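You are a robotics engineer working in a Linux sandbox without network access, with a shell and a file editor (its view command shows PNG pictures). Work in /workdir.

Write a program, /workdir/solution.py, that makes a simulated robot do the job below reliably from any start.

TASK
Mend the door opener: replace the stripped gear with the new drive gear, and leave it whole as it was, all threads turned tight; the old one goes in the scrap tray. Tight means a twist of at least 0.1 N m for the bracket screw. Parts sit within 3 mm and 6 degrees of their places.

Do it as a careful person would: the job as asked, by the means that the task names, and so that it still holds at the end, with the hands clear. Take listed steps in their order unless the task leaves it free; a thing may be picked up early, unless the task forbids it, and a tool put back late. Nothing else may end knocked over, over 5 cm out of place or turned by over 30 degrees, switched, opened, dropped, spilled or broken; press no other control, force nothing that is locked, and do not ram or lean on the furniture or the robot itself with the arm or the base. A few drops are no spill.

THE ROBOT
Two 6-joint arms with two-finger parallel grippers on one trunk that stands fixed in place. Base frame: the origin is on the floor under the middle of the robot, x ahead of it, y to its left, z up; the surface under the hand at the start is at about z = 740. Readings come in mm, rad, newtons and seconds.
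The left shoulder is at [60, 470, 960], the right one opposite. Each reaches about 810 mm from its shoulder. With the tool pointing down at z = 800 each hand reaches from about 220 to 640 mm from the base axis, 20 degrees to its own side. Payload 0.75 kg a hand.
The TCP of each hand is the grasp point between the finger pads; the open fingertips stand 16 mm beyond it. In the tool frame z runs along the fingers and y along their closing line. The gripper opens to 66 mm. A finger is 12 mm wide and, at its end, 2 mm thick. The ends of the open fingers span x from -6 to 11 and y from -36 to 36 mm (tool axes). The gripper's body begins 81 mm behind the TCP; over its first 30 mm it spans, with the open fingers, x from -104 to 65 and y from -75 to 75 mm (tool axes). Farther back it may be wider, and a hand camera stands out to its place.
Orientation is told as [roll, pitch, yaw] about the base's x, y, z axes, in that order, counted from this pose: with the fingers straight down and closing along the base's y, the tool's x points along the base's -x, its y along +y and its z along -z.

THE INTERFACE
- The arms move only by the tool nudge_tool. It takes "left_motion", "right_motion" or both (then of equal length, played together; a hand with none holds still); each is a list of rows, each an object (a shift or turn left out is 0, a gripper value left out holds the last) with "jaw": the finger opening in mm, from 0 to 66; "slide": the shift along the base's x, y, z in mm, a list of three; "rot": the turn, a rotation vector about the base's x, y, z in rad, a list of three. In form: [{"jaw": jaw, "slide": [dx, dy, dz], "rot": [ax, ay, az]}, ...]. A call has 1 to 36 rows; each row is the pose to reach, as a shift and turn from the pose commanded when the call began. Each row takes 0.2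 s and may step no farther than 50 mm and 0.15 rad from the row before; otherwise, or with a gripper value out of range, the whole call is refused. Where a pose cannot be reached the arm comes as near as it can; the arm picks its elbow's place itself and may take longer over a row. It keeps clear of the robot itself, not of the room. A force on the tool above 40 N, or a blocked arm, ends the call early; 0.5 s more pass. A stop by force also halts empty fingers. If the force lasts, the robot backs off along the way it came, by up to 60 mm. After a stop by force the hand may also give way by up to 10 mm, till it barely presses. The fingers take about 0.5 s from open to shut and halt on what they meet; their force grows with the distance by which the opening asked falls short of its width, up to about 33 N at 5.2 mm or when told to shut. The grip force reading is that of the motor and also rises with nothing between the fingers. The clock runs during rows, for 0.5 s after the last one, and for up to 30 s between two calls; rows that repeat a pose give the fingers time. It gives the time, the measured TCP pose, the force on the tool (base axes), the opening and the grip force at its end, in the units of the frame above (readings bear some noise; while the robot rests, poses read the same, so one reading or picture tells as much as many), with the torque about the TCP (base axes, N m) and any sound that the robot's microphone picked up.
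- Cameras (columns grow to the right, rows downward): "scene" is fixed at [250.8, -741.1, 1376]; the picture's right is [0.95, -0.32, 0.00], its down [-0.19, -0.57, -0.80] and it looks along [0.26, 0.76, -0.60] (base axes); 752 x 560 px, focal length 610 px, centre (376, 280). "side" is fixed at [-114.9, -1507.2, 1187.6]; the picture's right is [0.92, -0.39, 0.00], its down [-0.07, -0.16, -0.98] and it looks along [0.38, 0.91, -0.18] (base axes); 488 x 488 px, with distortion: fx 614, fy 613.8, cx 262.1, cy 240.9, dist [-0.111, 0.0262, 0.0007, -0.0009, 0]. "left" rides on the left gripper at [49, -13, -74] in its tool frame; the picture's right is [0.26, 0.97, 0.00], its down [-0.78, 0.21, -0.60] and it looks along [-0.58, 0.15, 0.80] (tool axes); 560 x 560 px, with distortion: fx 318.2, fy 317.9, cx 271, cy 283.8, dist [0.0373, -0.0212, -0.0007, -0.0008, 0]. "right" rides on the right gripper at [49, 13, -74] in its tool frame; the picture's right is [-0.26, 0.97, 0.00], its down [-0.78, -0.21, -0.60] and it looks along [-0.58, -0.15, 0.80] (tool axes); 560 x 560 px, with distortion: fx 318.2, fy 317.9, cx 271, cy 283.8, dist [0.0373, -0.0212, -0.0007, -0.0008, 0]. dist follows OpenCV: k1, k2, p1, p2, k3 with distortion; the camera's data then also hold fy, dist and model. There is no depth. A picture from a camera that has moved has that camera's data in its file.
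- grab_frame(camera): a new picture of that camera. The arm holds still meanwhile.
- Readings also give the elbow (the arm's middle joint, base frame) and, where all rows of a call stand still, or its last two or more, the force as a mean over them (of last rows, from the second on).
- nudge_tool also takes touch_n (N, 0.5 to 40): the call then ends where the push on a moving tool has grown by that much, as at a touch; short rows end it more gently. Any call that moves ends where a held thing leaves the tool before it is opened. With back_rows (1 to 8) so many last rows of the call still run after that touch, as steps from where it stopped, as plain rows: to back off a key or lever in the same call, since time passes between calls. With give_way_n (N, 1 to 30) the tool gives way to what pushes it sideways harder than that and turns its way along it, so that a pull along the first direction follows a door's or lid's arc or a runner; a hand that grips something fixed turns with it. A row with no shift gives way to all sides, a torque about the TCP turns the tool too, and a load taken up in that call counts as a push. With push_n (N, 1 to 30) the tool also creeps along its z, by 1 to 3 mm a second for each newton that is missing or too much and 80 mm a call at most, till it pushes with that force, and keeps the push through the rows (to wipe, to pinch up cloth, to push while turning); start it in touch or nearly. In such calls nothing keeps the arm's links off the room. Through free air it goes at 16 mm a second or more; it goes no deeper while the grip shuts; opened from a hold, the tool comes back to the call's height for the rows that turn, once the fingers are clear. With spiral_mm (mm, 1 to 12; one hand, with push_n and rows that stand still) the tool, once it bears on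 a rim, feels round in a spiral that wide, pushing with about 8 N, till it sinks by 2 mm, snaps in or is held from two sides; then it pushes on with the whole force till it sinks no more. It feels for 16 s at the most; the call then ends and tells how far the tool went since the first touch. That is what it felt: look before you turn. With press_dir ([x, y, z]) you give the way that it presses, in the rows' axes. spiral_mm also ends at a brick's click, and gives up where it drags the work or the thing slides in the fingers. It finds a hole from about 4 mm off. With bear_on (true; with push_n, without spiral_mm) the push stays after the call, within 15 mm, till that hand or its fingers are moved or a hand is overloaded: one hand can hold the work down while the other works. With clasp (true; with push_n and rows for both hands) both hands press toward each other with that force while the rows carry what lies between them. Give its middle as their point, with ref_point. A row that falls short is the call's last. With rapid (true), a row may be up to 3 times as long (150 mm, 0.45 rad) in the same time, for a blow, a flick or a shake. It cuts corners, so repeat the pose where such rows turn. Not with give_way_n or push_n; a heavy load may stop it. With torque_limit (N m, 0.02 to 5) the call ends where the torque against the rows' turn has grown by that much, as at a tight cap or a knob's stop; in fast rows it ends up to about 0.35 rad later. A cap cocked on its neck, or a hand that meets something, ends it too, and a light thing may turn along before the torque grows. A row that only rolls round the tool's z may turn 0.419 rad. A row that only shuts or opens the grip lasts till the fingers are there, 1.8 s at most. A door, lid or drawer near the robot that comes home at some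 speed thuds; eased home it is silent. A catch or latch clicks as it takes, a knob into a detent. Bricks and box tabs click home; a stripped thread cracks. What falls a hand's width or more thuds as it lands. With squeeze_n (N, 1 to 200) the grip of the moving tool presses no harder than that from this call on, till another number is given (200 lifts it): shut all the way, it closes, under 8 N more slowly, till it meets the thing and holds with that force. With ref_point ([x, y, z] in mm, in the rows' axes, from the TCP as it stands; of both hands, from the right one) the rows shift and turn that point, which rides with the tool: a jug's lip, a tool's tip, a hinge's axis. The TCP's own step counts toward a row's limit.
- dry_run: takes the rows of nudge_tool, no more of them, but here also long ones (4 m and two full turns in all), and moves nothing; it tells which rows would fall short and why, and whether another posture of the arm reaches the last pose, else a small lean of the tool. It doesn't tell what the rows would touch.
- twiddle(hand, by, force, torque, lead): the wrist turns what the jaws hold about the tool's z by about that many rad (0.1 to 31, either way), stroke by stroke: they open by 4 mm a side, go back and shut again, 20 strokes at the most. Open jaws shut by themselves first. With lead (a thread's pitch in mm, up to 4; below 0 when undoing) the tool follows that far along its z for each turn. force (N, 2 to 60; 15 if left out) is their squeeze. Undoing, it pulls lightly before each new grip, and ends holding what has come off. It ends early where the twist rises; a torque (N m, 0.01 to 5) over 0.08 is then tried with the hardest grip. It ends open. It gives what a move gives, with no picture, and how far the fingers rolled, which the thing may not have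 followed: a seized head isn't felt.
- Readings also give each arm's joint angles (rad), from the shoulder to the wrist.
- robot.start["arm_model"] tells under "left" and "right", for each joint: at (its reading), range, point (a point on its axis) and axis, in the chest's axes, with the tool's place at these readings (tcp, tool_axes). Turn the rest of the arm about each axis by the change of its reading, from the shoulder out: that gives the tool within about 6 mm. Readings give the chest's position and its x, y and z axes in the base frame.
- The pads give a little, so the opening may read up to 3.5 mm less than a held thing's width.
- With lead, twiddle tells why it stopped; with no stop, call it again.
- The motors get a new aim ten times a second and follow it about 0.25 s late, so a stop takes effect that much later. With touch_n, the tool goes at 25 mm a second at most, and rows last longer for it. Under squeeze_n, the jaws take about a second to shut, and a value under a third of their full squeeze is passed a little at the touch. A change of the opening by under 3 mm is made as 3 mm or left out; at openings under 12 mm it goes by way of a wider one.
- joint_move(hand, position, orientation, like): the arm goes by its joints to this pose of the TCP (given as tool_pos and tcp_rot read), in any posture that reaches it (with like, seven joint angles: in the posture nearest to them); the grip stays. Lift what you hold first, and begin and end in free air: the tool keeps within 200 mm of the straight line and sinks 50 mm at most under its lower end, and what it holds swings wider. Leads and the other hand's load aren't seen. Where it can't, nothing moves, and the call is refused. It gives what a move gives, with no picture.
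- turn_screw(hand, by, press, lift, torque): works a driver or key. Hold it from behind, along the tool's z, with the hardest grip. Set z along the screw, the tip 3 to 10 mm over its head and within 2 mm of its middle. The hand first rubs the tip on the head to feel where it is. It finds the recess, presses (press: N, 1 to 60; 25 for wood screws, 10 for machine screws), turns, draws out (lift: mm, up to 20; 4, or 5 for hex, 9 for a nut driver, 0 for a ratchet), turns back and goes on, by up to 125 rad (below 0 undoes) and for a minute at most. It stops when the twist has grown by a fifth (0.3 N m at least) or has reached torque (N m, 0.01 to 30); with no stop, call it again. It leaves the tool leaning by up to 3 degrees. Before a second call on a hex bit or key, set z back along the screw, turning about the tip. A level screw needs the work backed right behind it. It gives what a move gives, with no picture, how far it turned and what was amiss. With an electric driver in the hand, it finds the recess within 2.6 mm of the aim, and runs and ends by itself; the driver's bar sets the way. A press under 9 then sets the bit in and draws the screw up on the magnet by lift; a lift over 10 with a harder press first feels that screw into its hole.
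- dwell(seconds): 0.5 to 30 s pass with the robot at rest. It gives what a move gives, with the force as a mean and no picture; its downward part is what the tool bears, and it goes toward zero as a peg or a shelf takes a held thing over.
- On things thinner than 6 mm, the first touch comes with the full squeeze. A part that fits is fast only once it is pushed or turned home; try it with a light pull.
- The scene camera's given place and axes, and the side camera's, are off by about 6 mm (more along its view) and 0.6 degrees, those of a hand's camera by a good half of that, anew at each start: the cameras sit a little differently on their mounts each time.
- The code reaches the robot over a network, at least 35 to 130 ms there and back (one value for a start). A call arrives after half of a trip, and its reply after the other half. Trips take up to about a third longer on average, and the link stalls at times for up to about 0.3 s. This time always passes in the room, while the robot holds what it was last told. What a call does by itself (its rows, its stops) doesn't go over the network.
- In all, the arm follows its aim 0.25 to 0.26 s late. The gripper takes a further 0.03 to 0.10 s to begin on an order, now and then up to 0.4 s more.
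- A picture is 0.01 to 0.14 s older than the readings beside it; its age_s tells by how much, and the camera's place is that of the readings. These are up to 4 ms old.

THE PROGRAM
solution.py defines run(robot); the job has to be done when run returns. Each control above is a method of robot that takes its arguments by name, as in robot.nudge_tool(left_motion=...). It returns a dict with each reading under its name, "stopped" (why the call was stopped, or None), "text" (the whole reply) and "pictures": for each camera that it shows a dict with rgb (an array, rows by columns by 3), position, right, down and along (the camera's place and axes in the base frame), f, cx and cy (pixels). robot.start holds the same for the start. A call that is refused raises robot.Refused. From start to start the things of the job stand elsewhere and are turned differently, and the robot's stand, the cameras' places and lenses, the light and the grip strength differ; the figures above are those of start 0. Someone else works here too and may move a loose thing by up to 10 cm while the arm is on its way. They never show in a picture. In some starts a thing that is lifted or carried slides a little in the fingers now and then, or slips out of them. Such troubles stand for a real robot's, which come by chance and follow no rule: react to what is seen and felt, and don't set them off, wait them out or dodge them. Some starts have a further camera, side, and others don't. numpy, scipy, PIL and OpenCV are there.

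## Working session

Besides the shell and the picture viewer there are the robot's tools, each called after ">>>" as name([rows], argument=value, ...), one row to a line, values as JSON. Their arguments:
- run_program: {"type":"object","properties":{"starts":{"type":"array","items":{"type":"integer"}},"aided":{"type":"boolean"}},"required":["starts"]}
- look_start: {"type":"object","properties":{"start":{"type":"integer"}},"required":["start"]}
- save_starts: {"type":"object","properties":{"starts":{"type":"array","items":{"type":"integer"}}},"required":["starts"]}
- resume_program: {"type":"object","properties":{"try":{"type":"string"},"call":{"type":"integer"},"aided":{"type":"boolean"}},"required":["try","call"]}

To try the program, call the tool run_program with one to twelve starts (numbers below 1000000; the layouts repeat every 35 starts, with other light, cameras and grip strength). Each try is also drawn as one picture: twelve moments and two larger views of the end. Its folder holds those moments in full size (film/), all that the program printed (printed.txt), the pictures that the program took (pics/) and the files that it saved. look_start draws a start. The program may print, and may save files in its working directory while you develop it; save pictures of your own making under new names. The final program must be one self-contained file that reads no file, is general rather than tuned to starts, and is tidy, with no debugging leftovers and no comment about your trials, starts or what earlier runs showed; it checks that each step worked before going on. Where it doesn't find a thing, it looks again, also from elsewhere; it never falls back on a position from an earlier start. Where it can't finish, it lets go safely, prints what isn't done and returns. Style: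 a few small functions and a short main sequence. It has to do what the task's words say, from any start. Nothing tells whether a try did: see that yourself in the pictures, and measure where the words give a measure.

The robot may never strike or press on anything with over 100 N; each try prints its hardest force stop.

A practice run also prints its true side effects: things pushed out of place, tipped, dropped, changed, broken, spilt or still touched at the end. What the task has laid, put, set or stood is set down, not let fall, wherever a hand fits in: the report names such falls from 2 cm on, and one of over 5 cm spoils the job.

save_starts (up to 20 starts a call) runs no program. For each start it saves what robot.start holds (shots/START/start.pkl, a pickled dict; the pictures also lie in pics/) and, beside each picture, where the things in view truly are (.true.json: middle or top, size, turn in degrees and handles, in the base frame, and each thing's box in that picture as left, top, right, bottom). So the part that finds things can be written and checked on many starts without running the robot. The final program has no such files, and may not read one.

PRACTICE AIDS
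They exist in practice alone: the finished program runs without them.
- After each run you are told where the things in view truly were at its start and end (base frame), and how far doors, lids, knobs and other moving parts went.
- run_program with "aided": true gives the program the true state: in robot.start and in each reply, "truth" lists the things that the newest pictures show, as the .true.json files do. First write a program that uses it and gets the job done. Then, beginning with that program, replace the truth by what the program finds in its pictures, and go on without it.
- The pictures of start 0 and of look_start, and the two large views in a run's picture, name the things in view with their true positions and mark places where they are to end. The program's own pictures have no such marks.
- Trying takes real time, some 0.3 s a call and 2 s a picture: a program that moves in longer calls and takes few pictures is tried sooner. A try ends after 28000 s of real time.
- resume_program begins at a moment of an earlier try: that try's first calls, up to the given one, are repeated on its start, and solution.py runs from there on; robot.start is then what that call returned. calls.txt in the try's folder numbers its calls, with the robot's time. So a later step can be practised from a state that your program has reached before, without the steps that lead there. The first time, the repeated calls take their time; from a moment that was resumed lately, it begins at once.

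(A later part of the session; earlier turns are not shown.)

>>> run_program(starts=[1119,1120,1121,1122,1123,1124,1125,1126,1127,1128,1129,1130])

```text
start 1119: the program ran to its end; ended at 1427 s after 918 calls; force stops 1, the hardest at 40 N; side effects: none; picture: runs/133_start1119/film.png
truly, at the start (base frame, mm): new drive gear middle [514.0, 344.0, 755.0], turned -29.0 degrees; bearing bracket middle [450.0, 60.0, 818.0], turned -90.0 degrees; chain sprocket middle [450.0, 60.0, 833.0], turned -90.0 degrees; bracket screw middle [450.0, 118.0, 811.0], turned -90.0 degrees; bracket screw middle [450.0, 2.0, 811.0], turned -90.0 degrees; shaft cap middle [450.0, 60.0, 851.0], turned -90.0 degrees; stripped gear middle [450.0, 60.0, 789.0], turned -90.0 degrees; scrap tray inside top [582.0, -211.0, 744.0], turned -14.0 degrees; cross screwdriver middle [389.0, -311.0, 848.0], turned -80.0 degrees; screw block middle [357.0, -257.0, 775.0], turned -62.0 degrees; scrap tray middle [582.0, -211.0, 754.0], turned -104.0 degrees
truly, at the end (base frame, mm): new drive gear middle [449.0, 60.0, 789.0], turned -99.0 degrees; bearing bracket middle [450.0, 60.0, 818.0], turned -91.0 degrees; chain sprocket middle [450.0, 60.0, 833.0], turned -84.0 degrees; bracket screw middle [450.0, 118.0, 811.0], turned -143.0 degrees; bracket screw middle [450.0, 2.0, 811.0], turned -127.0 degrees; shaft cap middle [450.0, 60.0, 851.0], turned -84.0 degrees; stripped gear middle [593.0, -222.0, 759.0], turned -116.0 degrees; scrap tray inside top [582.0, -211.0, 744.0], turned -14.0 degrees; cross screwdriver middle [386.0, -310.0, 848.0], turned -54.0 degrees; screw block middle [357.0, -257.0, 775.0], turned -61.0 degrees; scrap tray middle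 [582.0, -211.0, 754.0], turned -104.0 degrees
The new gear is in, and the opener is whole again.

start 1120: the program ran to its end; ended at 1665 s after 1018 calls; force stops 0; side effects: none; picture: runs/133_start1120/film.png
truly, at the start (base frame, mm): new drive gear middle [483.0, 324.0, 755.0], turned -6.0 degrees; bearing bracket middle [450.0, -40.0, 818.0], turned -90.0 degrees; chain sprocket middle [450.0, -40.0, 833.0], turned -90.0 degrees; bracket screw middle [450.0, 18.0, 811.0], turned -90.0 degrees; bracket screw middle [450.0, -98.0, 811.0], turned -90.0 degrees; shaft cap middle [450.0, -40.0, 851.0], turned -90.0 degrees; stripped gear middle [450.0, -40.0, 789.0], turned -90.0 degrees; scrap tray inside top [547.0, -323.0, 744.0], turned 4.0 degrees; cross screwdriver middle [424.0, -339.0, 848.0], turned -96.0 degrees; screw block middle [408.0, -278.0, 775.0], turned -78.0 degrees; scrap tray middle [547.0, -323.0, 754.0], turned -86.0 degrees
truly, at the end (base frame, mm): new drive gear middle [450.0, -40.0, 789.0], turned -38.0 degrees; bearing bracket middle [450.0, -39.0, 818.0], turned -91.0 degrees; chain sprocket middle [450.0, -40.0, 833.0], turned -93.0 degrees; bracket screw middle [450.0, 18.0, 811.0], turned -132.0 degrees; bracket screw middle [450.0, -98.0, 811.0], turned -76.0 degrees; shaft cap middle [450.0, -40.0, 851.0], turned -94.0 degrees; stripped gear middle [551.0, -319.0, 759.0], turned -161.0 degrees; scrap tray inside top [547.0, -323.0, 744.0], turned 4.0 degrees; cross screwdriver middle [418.0, -342.0, 848.0], turned -24.0 degrees; screw block middle [408.0, -278.0, 775.0], turned -77.0 degrees; scrap tray middle [547.0, -323.0, 754.0], turned -86.0 degrees
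The new gear is in, and the opener is whole again.

start 1121: the program ran to its end; ended at 1895 s after 1170 calls; force stops 0; side effects: none; picture: runs/133_start1121/film.png
truly, at the start (base frame, mm): new drive gear middle [377.0, 179.0, 755.0], turned -69.0 degrees; bearing bracket middle [450.0, -90.0, 818.0], turned -90.0 degrees; chain sprocket middle [450.0, -90.0, 833.0], turned -90.0 degrees; bracket screw middle [450.0, -32.0, 811.0], turned -90.0 degrees; bracket screw middle [450.0, -148.0, 811.0], turned -90.0 degrees; shaft cap middle [450.0, -90.0, 851.0], turned -90.0 degrees; stripped gear middle [450.0, -90.0, 789.0], turned -90.0 degrees; scrap tray inside top [601.0, -303.0, 744.0], turned 0.0 degrees; cross screwdriver middle [458.0, -364.0, 848.0], turned -91.0 degrees; screw block middle [437.0, -304.0, 775.0], turned -73.0 degrees; scrap tray middle [601.0, -303.0, 754.0], turned -90.0 degrees
truly, at the end (base frame, mm): new drive gear middle [450.0, -90.0, 789.0], turned -40.0 degrees; bearing bracket middle [450.0, -90.0, 818.0], turned -90.0 degrees; chain sprocket middle [450.0, -90.0, 833.0], turned -101.0 degrees; bracket screw middle [450.0, -32.0, 811.0], turned -111.0 degrees; bracket screw middle [450.0, -148.0, 811.0], turned -151.0 degrees; shaft cap middle [450.0, -90.0, 851.0], turned -93.0 degrees; stripped gear middle [603.0, -304.0, 759.0], turned -79.0 degrees; scrap tray inside top [601.0, -303.0, 744.0], turned 0.0 degrees; cross screwdriver middle [452.0, -363.0, 848.0], turned -45.0 degrees; screw block middle [437.0, -304.0, 775.0], turned -73.0 degrees
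Trying again: the bracket is not in the hand.
Trying again: the scrap tray has moved.
Trying again: the right screw was not upright in its hole.
Trying again: the left screw was not upright in its hole.
The new gear is in, and the opener is whole again.

start 1122: the program ran to its end; ended at 1543 s after 964 calls; force stops 0; side effects: none; picture: runs/133_start1122/film.png
truly, at the start (base frame, mm): new drive gear middle [603.0, 124.0, 755.0], turned 151.0 degrees; bearing bracket middle [450.0, 60.0, 818.0], turned -90.0 degrees; chain sprocket middle [450.0, 60.0, 833.0], turned -90.0 degrees; bracket screw middle [450.0, 118.0, 811.0], turned -90.0 degrees; bracket screw middle [450.0, 2.0, 811.0], turned -90.0 degrees; shaft cap middle [450.0, 60.0, 851.0], turned -90.0 degrees; stripped gear middle [450.0, 60.0, 789.0], turned -90.0 degrees; scrap tray inside top [627.0, -147.0, 744.0], turned 11.0 degrees; cross screwdriver middle [332.0, -287.0, 848.0], turned -124.0 degrees; screw block middle [346.0, -225.0, 775.0], turned -106.0 degrees
truly, at the end (base frame, mm): new drive gear middle [450.0, 60.0, 789.0], turned 90.0 degrees; bearing bracket middle [450.0, 61.0, 818.0], turned -91.0 degrees; chain sprocket middle [450.0, 60.0, 833.0], turned -85.0 degrees; bracket screw middle [450.0, 118.0, 811.0], turned -148.0 degrees; bracket screw middle [450.0, 2.0, 811.0], turned -169.0 degrees; shaft cap middle [450.0, 60.0, 851.0], turned -84.0 degrees; stripped gear middle [633.0, -140.0, 759.0], turned -115.0 degrees; scrap tray inside top [627.0, -147.0, 744.0], turned 11.0 degrees; cross screwdriver middle [325.0, -286.0, 848.0], turned -52.0 degrees; screw block middle [346.0, -225.0, 775.0], turned -106.0 degrees
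The new gear is in, and the opener is whole again.

start 1123: the program ran to its end; ended at 1566 s after 952 calls; force stops 0; side effects: none; picture: runs/133_start1123/film.png
truly, at the start (base frame, mm): new drive gear middle [480.0, 429.0, 755.0], turned -46.0 degrees; bearing bracket middle [450.0, 60.0, 818.0], turned -90.0 degrees; chain sprocket middle [450.0, 60.0, 833.0], turned -90.0 degrees; bracket screw middle [450.0, 118.0, 811.0], turned -90.0 degrees; bracket screw middle [450.0, 2.0, 811.0], turned -90.0 degrees; shaft cap middle [450.0, 60.0, 851.0], turned -90.0 degrees; stripped gear middle [450.0, 60.0, 789.0], turned -90.0 degrees; scrap tray inside top [545.0, -194.0, 744.0], turned 16.0 degrees; cross screwdriver middle [352.0, -187.0, 848.0], turned -95.0 degrees; screw block middle [334.0, -126.0, 775.0], turned -77.0 degrees; scrap tray middle [545.0, -194.0, 754.0], turned -74.0 degrees
truly, at the end (base frame, mm): new drive gear middle [450.0, 60.0, 789.0], turned -132.0 degrees; bearing bracket middle [450.0, 61.0, 818.0], turned -91.0 degrees; chain sprocket middle [450.0, 60.0, 833.0], turned -85.0 degrees; bracket screw middle [450.0, 118.0, 811.0], turned -111.0 degrees; shaft cap middle [450.0, 60.0, 851.0], turned -83.0 degrees; stripped gear middle [547.0, -185.0, 759.0], turned -115.0 degrees; scrap tray inside top [545.0, -194.0, 744.0], turned 16.0 degrees; cross screwdriver middle [346.0, -190.0, 848.0], turned -19.0 degrees; screw block middle [335.0, -126.0, 775.0], turned -77.0 degrees; scrap tray middle [545.0, -194.0, 754.0], turned -74.0 degrees
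The new gear is in, and the opener is whole again.

start 1124: the program ran to its end; ended at 1511 s after 941 calls; force stops 0; side effects: none; picture: runs/133_start1124/film.png
truly, at the start (base frame, mm): new drive gear middle [366.0, 326.0, 755.0], turned 27.0 degrees; bearing bracket middle [350.0, 60.0, 818.0], turned -90.0 degrees; chain sprocket middle [350.0, 60.0, 833.0], turned -90.0 degrees; bracket screw middle [350.0, 118.0, 811.0], turned -90.0 degrees; bracket screw middle [350.0, 2.0, 811.0], turned -90.0 degrees; shaft cap middle [350.0, 60.0, 851.0], turned -90.0 degrees; stripped gear middle [350.0, 60.0, 789.0], turned -90.0 degrees; scrap tray inside top [466.0, -116.0, 744.0], turned 13.0 degrees; cross screwdriver middle [315.0, -286.0, 848.0], turned -118.0 degrees; screw block middle [323.0, -224.0, 775.0], turned -100.0 degrees; scrap tray middle [466.0, -116.0, 754.0], turned -77.0 degrees; leaflet middle [698.0, 137.0, 873.0], turned -90.0 degrees
truly, at the end (base frame, mm): new drive gear middle [350.0, 59.0, 789.0], turned -1.0 degrees; bearing bracket middle [350.0, 61.0, 818.0], turned -89.0 degrees; chain sprocket middle [350.0, 59.0, 833.0], turned -91.0 degrees; bracket screw middle [350.0, 118.0, 811.0], turned -174.0 degrees; bracket screw middle [350.0, 2.0, 811.0], turned -115.0 degrees; shaft cap middle [350.0, 60.0, 851.0], turned -91.0 degrees; stripped gear middle [466.0, -113.0, 759.0], turned -131.0 degrees; scrap tray inside top [467.0, -116.0, 744.0], turned 13.0 degrees; cross screwdriver middle [309.0, -288.0, 848.0], turned -42.0 degrees; screw block middle [324.0, -224.0, 775.0], turned -100.0 degrees
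The new gear is in, and the opener is whole again.

start 1125: the program ran to its end; ended at 1465 s after 931 calls; force stops 1, the hardest at 40 N; side effects: none; picture: runs/133_start1125/film.png
truly, at the start (base frame, mm): new drive gear middle [399.0, 272.0, 755.0], turned -113.0 degrees; bearing bracket middle [400.0, -40.0, 818.0], turned -90.0 degrees; chain sprocket middle [400.0, -40.0, 833.0], turned -90.0 degrees; bracket screw middle [400.0, 18.0, 811.0], turned -90.0 degrees; bracket screw middle [400.0, -98.0, 811.0], turned -90.0 degrees; shaft cap middle [400.0, -40.0, 851.0], turned -90.0 degrees; stripped gear middle [400.0, -40.0, 789.0], turned -90.0 degrees; scrap tray inside top [538.0, -281.0, 744.0], turned -7.0 degrees; cross screwdriver middle [424.0, -335.0, 848.0], turned -105.0 degrees; screw block middle [418.0, -272.0, 775.0], turned -87.0 degrees; scrap tray middle [538.0, -281.0, 754.0], turned -97.0 degrees
truly, at the end (base frame, mm): new drive gear middle [400.0, -41.0, 789.0], turned -118.0 degrees; bearing bracket middle [399.0, -40.0, 818.0], turned -91.0 degrees; chain sprocket middle [400.0, -40.0, 833.0], turned -91.0 degrees; bracket screw middle [400.0, 18.0, 811.0], turned -161.0 degrees; bracket screw middle [400.0, -98.0, 811.0], turned -144.0 degrees; shaft cap middle [400.0, -40.0, 851.0], turned -68.0 degrees; stripped gear middle [539.0, -277.0, 759.0], turned -166.0 degrees; scrap tray inside top [538.0, -281.0, 744.0], turned -7.0 degrees; cross screwdriver middle [421.0, -332.0, 848.0], turned -68.0 degrees; screw block middle [418.0, -272.0, 775.0], turned -87.0 degrees; scrap tray middle [538.0, -281.0, 754.0], turned -97.0 degrees
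The new gear is in, and the opener is whole again.

start 1126: the program ran to its end; ended at 1584 s after 959 calls; force stops 0; side effects: none; picture: runs/133_start1126/film.png
truly, at the start (base frame, mm): new drive gear middle [635.0, 357.0, 755.0], turned 88.0 degrees; bearing bracket middle [400.0, 10.0, 818.0], turned -90.0 degrees; chain sprocket middle [400.0, 10.0, 833.0], turned -90.0 degrees; bracket screw middle [400.0, 68.0, 811.0], turned -90.0 degrees; bracket screw middle [400.0, -48.0, 811.0], turned -90.0 degrees; shaft cap middle [400.0, 10.0, 851.0], turned -90.0 degrees; stripped gear middle [400.0, 10.0, 789.0], turned -90.0 degrees; scrap tray inside top [520.0, -204.0, 744.0], turned 21.0 degrees; cross screwdriver middle [294.0, -321.0, 848.0], turned -114.0 degrees; screw block middle [299.0, -258.0, 775.0], turned -96.0 degrees; scrap tray middle [520.0, -204.0, 754.0], turned -69.0 degrees
truly, at the end (base frame, mm): new drive gear middle [400.0, 10.0, 789.0], turned 9.0 degrees; bearing bracket middle [400.0, 11.0, 818.0], turned -91.0 degrees; chain sprocket middle [400.0, 10.0, 833.0], turned -91.0 degrees; bracket screw middle [400.0, 68.0, 811.0], turned -135.0 degrees; bracket screw middle [400.0, -48.0, 811.0], turned -122.0 degrees; shaft cap middle [400.0, 10.0, 851.0], turned -90.0 degrees; stripped gear middle [520.0, -205.0, 759.0], turned -161.0 degrees; scrap tray inside top [520.0, -204.0, 744.0], turned 21.0 degrees; cross screwdriver middle [288.0, -321.0, 848.0], turned -48.0 degrees; screw block middle [299.0, -258.0, 775.0], turned -96.0 degrees; scrap tray middle [520.0, -204.0, 754.0], turned -69.0 degrees
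The new gear is in, and the opener is whole again.

start 1127: the program ran to its end; ended at 1914 s after 1187 calls; force stops 0; side effects: none; picture: runs/133_start1127/film.png
truly, at the start (base frame, mm): new drive gear middle [641.0, 381.0, 755.0], turned -109.0 degrees; bearing bracket middle [450.0, -40.0, 818.0], turned -90.0 degrees; chain sprocket middle [450.0, -40.0, 833.0], turned -90.0 degrees; bracket screw middle [450.0, -98.0, 811.0], turned -90.0 degrees; shaft cap middle [450.0, -40.0, 851.0], turned -90.0 degrees; stripped gear middle [450.0, -40.0, 789.0], turned -90.0 degrees; scrap tray inside top [575.0, -323.0, 744.0], turned -16.0 degrees; cross screwdriver middle [345.0, -405.0, 848.0], turned -97.0 degrees; screw block middle [330.0, -343.0, 775.0], turned -79.0 degrees; scrap tray middle [575.0, -323.0, 754.0], turned -106.0 degrees; leaflet middle [692.0, 30.0, 873.0], turned -89.0 degrees
truly, at the end (base frame, mm): new drive gear middle [450.0, -40.0, 789.0], turned -153.0 degrees; bearing bracket middle [450.0, -41.0, 818.0], turned -89.0 degrees; chain sprocket middle [450.0, -40.0, 833.0], turned -97.0 degrees; bracket screw middle [450.0, 18.0, 811.0], turned -176.0 degrees; bracket screw middle [450.0, -98.0, 811.0], turned -105.0 degrees; shaft cap middle [450.0, -40.0, 851.0], turned -95.0 degrees; stripped gear middle [577.0, -318.0, 759.0], turned -162.0 degrees; scrap tray inside top [575.0, -323.0, 744.0], turned -16.0 degrees; cross screwdriver middle [337.0, -410.0, 848.0], turned -91.0 degrees; screw block middle [327.0, -344.0, 775.0], turned -81.0 degrees; scrap tray middle [575.0, -323.0, 754.0], turned -106.0 degrees
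The new gear is in, and the opener is whole again.

start 1128: the program ran to its end; ended at 1570 s after 988 calls; force stops 0; side effects: none; picture: runs/133_start1128/film.png
truly, at the start (base frame, mm): new drive gear middle [526.0, 341.0, 755.0], turned 95.0 degrees; bearing bracket middle [450.0, 60.0, 818.0], turned -90.0 degrees; chain sprocket middle [450.0, 60.0, 833.0], turned -90.0 degrees; bracket screw middle [450.0, 118.0, 811.0], turned -90.0 degrees; bracket screw middle [450.0, 2.0, 811.0], turned -90.0 degrees; shaft cap middle [450.0, 60.0, 851.0], turned -90.0 degrees; stripped gear middle [450.0, 60.0, 789.0], turned -90.0 degrees; scrap tray inside top [589.0, -158.0, 744.0], turned -20.0 degrees; cross screwdriver middle [340.0, -227.0, 848.0], turned -121.0 degrees; screw block middle [351.0, -165.0, 775.0], turned -103.0 degrees; scrap tray middle [589.0, -158.0, 754.0], turned -110.0 degrees
truly, at the end (base frame, mm): new drive gear middle [450.0, 60.0, 789.0], turned 17.0 degrees; bearing bracket middle [450.0, 60.0, 818.0], turned -89.0 degrees; chain sprocket middle [450.0, 60.0, 833.0], turned -82.0 degrees; bracket screw middle [450.0, 118.0, 811.0], turned -122.0 degrees; bracket screw middle [450.0, 2.0, 811.0], turned 136.0 degrees; shaft cap middle [450.0, 60.0, 851.0], turned -84.0 degrees; stripped gear middle [594.0, -156.0, 759.0], turned -113.0 degrees; scrap tray inside top [589.0, -158.0, 744.0], turned -20.0 degrees; cross screwdriver middle [335.0, -229.0, 848.0], turned -46.0 degrees; screw block middle [352.0, -165.0, 775.0], turned -103.0 degrees
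The new gear is in, and the opener is whole again.

start 1129: the program ran to its end; ended at 1487 s after 917 calls; force stops 0; side effects: none; picture: runs/133_start1129/film.png
truly, at the start (base frame, mm): new drive gear middle [350.0, 224.0, 755.0], turned -66.0 degrees; bearing bracket middle [400.0, -40.0, 818.0], turned -90.0 degrees; chain sprocket middle [400.0, -40.0, 833.0], turned -90.0 degrees; bracket screw middle [400.0, 18.0, 811.0], turned -90.0 degrees; bracket screw middle [400.0, -98.0, 811.0], turned -90.0 degrees; shaft cap middle [400.0, -40.0, 851.0], turned -90.0 degrees; stripped gear middle [400.0, -40.0, 789.0], turned -90.0 degrees; scrap tray inside top [476.0, -228.0, 744.0], turned -8.0 degrees; cross screwdriver middle [318.0, -344.0, 848.0], turned -108.0 degrees; screw block middle [315.0, -280.0, 775.0], turned -90.0 degrees; scrap tray middle [476.0, -228.0, 754.0], turned -98.0 degrees; leaflet middle [705.0, -40.0, 873.0], turned -92.0 degrees
truly, at the end (base frame, mm): new drive gear middle [400.0, -40.0, 789.0], turned -53.0 degrees; bearing bracket middle [400.0, -40.0, 818.0], turned -91.0 degrees; chain sprocket middle [400.0, -40.0, 833.0], turned -92.0 degrees; bracket screw middle [400.0, 18.0, 811.0], turned -93.0 degrees; shaft cap middle [400.0, -40.0, 851.0], turned -71.0 degrees; stripped gear middle [491.0, -224.0, 759.0], turned -152.0 degrees; scrap tray inside top [476.0, -228.0, 744.0], turned -8.0 degrees; cross screwdriver middle [317.0, -344.0, 848.0], turned -94.0 degrees; screw block middle [314.0, -281.0, 775.0], turned -90.0 degrees; scrap tray middle [476.0, -228.0, 754.0], turned -98.0 degrees
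The new gear is in, and the opener is whole again.

start 1130: the program ran to its end; ended at 1649 s after 1028 calls; force stops 0; side effects: none; picture: runs/133_start1130/film.png
truly, at the start (base frame, mm): new drive gear middle [523.0, 304.0, 755.0], turned 75.0 degrees; bearing bracket middle [400.0, 10.0, 818.0], turned -90.0 degrees; chain sprocket middle [400.0, 10.0, 833.0], turned -90.0 degrees; bracket screw middle [400.0, 68.0, 811.0], turned -90.0 degrees; bracket screw middle [400.0, -48.0, 811.0], turned -90.0 degrees; shaft cap middle [400.0, 10.0, 851.0], turned -90.0 degrees; stripped gear middle [400.0, 10.0, 789.0], turned -90.0 degrees; scrap tray inside top [634.0, -214.0, 744.0], turned -9.0 degrees; cross screwdriver middle [335.0, -335.0, 848.0], turned -112.0 degrees; screw block middle [337.0, -271.0, 775.0], turned -94.0 degrees; scrap tray middle [634.0, -214.0, 754.0], turned -99.0 degrees
truly, at the end (base frame, mm): new drive gear middle [400.0, 10.0, 789.0], turned 7.0 degrees; bearing bracket middle [400.0, 10.0, 818.0], turned -91.0 degrees; chain sprocket middle [400.0, 10.0, 833.0], turned -90.0 degrees; bracket screw middle [400.0, 68.0, 811.0], turned -169.0 degrees; shaft cap middle [400.0, 10.0, 851.0], turned -90.0 degrees; stripped gear middle [644.0, -214.0, 759.0], turned -122.0 degrees; scrap tray inside top [634.0, -214.0, 744.0], turned -9.0 degrees; cross screwdriver middle [336.0, -335.0, 848.0], turned -113.0 degrees; screw block middle [337.0, -271.0, 775.0], turned -94.0 degrees
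Trying again: the shaft cap does not go down.
The new gear is in, and the opener is whole again.
```

```bash
cd /workdir/dev; cmp ../solution.py final_133.py && cp final_133.py fallback.py; python3 - <<'E'
import glob,cv2,numpy as np
ims=[]
for s in (1123,1129,1130,1121):
    d=f'../runs/133_start{s}/pics/'
    fs=sorted([f for f in glob.glob(d+'*.png') if 'scene' not in f],key=lambda f:int(f.split('/')[-1].split('_')[0]))
    row=[]
    for f in (fs[-6],fs[-3],fs[-1]):
        im=cv2.resize(cv2.imread(f),(440,440)); cv2.putText(im,f'{s} '+f.split('/')[-1],(5,20),0,.6,(0,255,255),2); row.append(im)
    ims.append(np.vstack(row))
cv2.imwrite('a.png',np.hstack(ims))
E
```

```text
(no output)
```

View /workdir/dev/a.png

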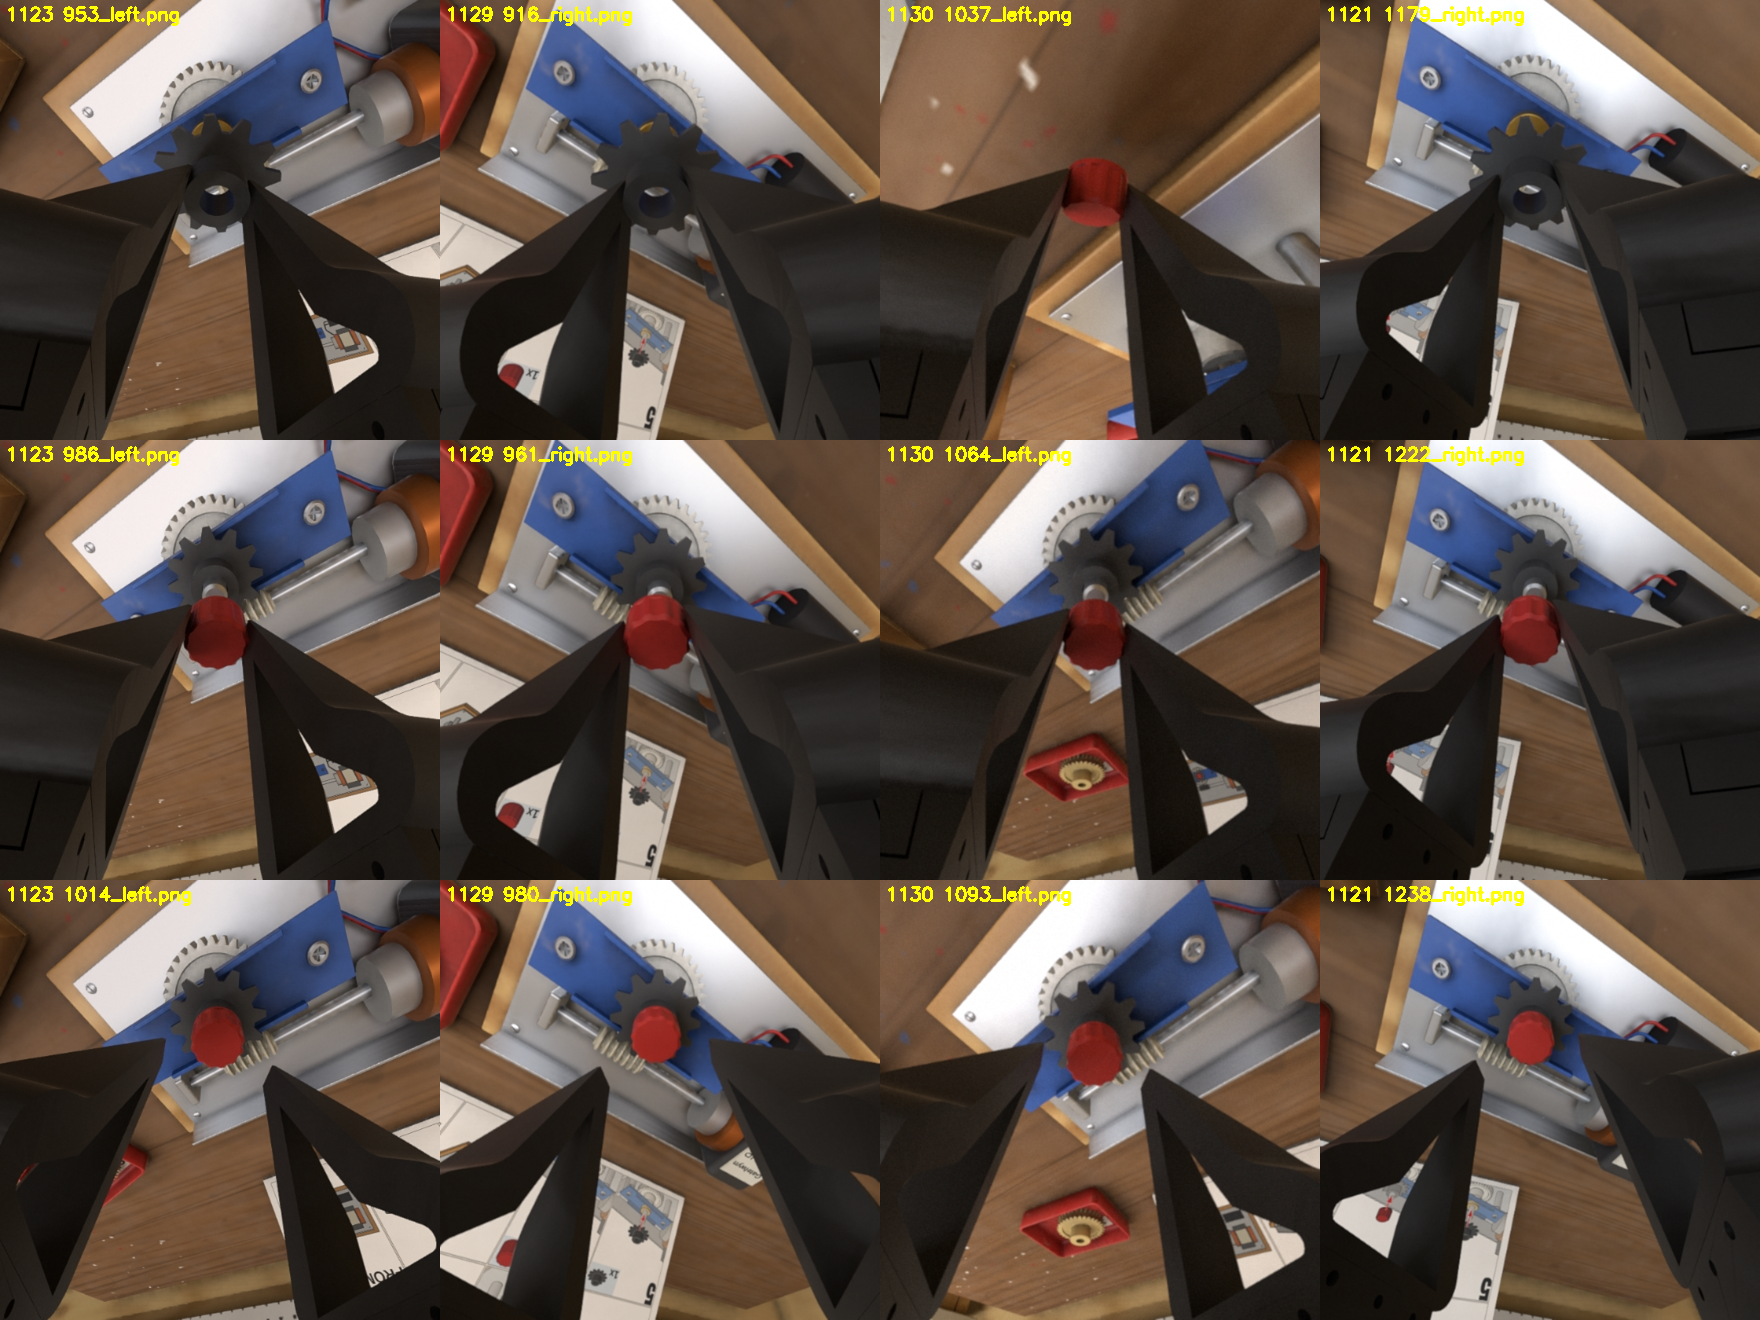

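View /workdir/runs/133_start1121/film.png

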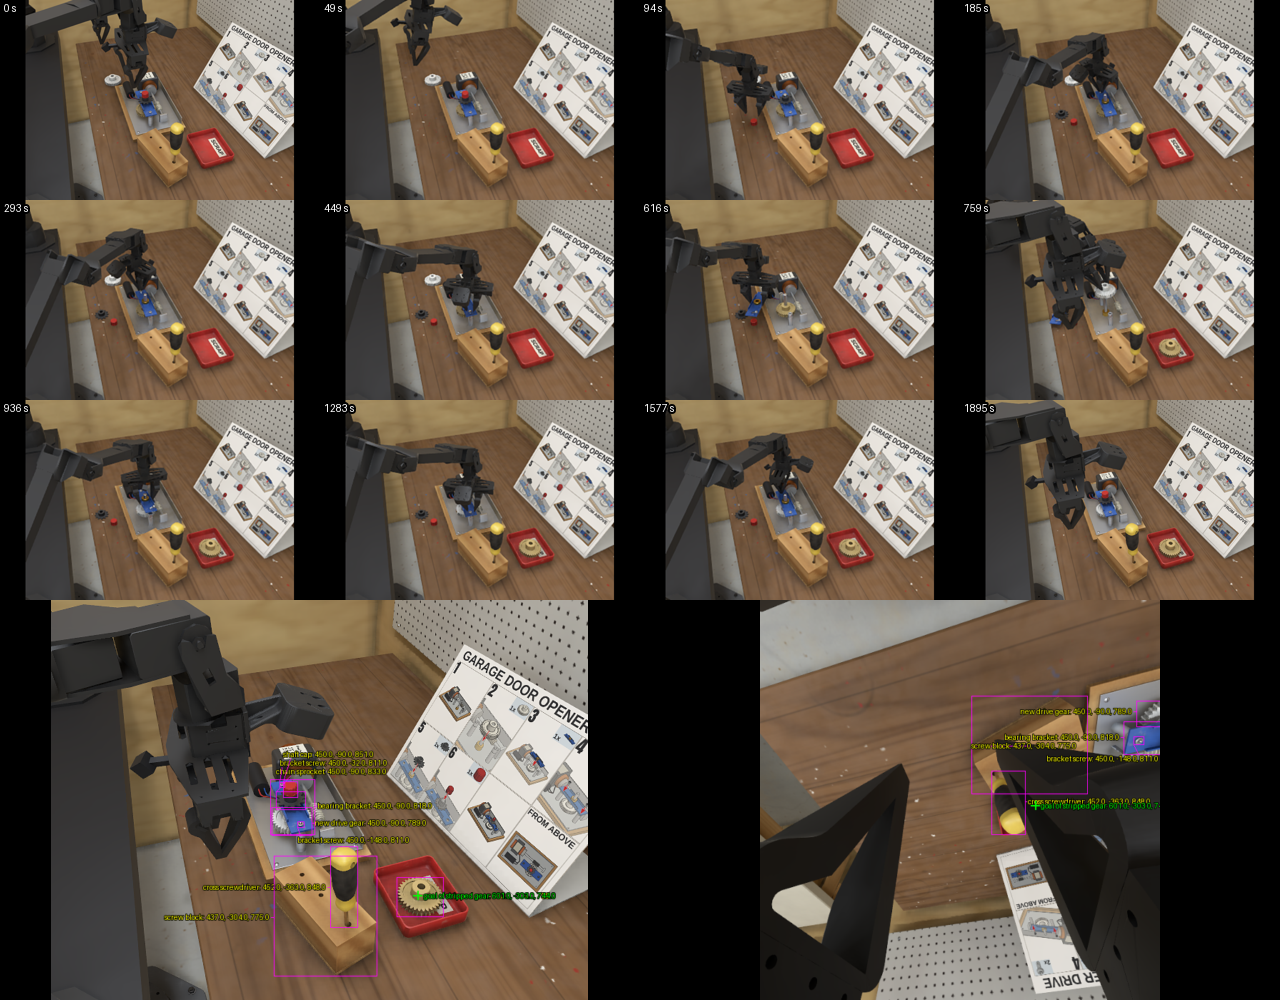

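```bash
cd /workdir/dev; python3 - <<'E'
import glob,cv2,numpy as np
ims=[]
for s in (1123,1130):
    d=f'../runs/133_start{s}/pics/'
    fs=sorted([f for f in glob.glob(d+'*right.png')],key=lambda f:int(f.split('/')[-1].split('_')[0]))
    row=[]
    for f in fs[-6:-2]:
        im=cv2.resize(cv2.imread(f),(480,480)); cv2.putText(im,f'{s} '+f.split('/')[-1],(5,470),0,.6,(0,255,255),2); row.append(im)
    ims.append(np.hstack(row))
cv2.imwrite('a.png',np.vstack(ims))
E
python3 -c "import ast;ast.parse(open('/workdir/solution.py').read())"; grep -n "open(\|truth\|pickle\|say(\|#D" ../solution.py; head -24 ../solution.py; cmp ../solution.py ../runs/133_start1130/solution.py && echo same
```

```text
"""Replace the stripped drive gear of the door opener.

Lengths are in mm, angles in rad, poses are 4 x 4 matrices in the base frame.
"""
import copy
import itertools

import cv2
import numpy as np
from numpy.linalg import inv, norm
from scipy.ndimage import maximum_filter1d
from scipy.spatial.transform import Rotation

TABLE = 740
UP = np.array([0., 0, 1])
DOWN = np.diag([-1., 1., -1.])


class Failed(Exception):
    """A step did not work."""


class Missed(Failed):
    """An attempt went wrong in a way that another one may mend."""
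same
```

View /workdir/dev/a.png

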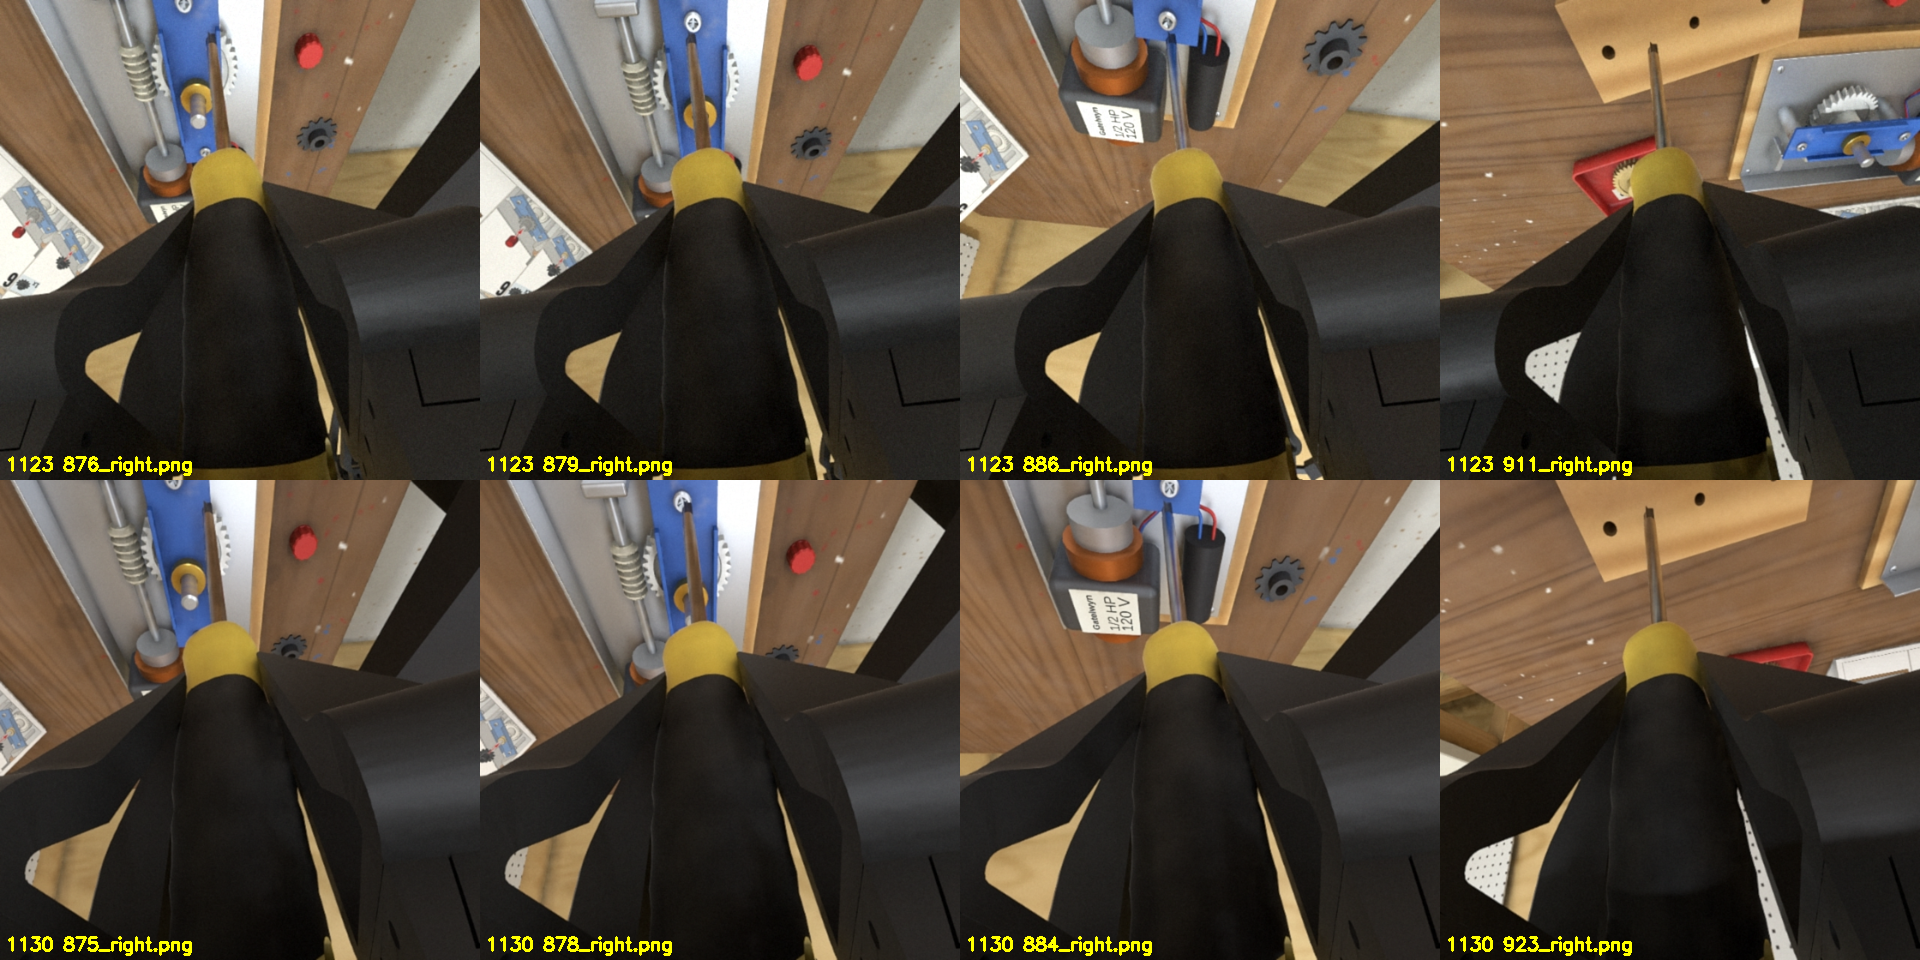

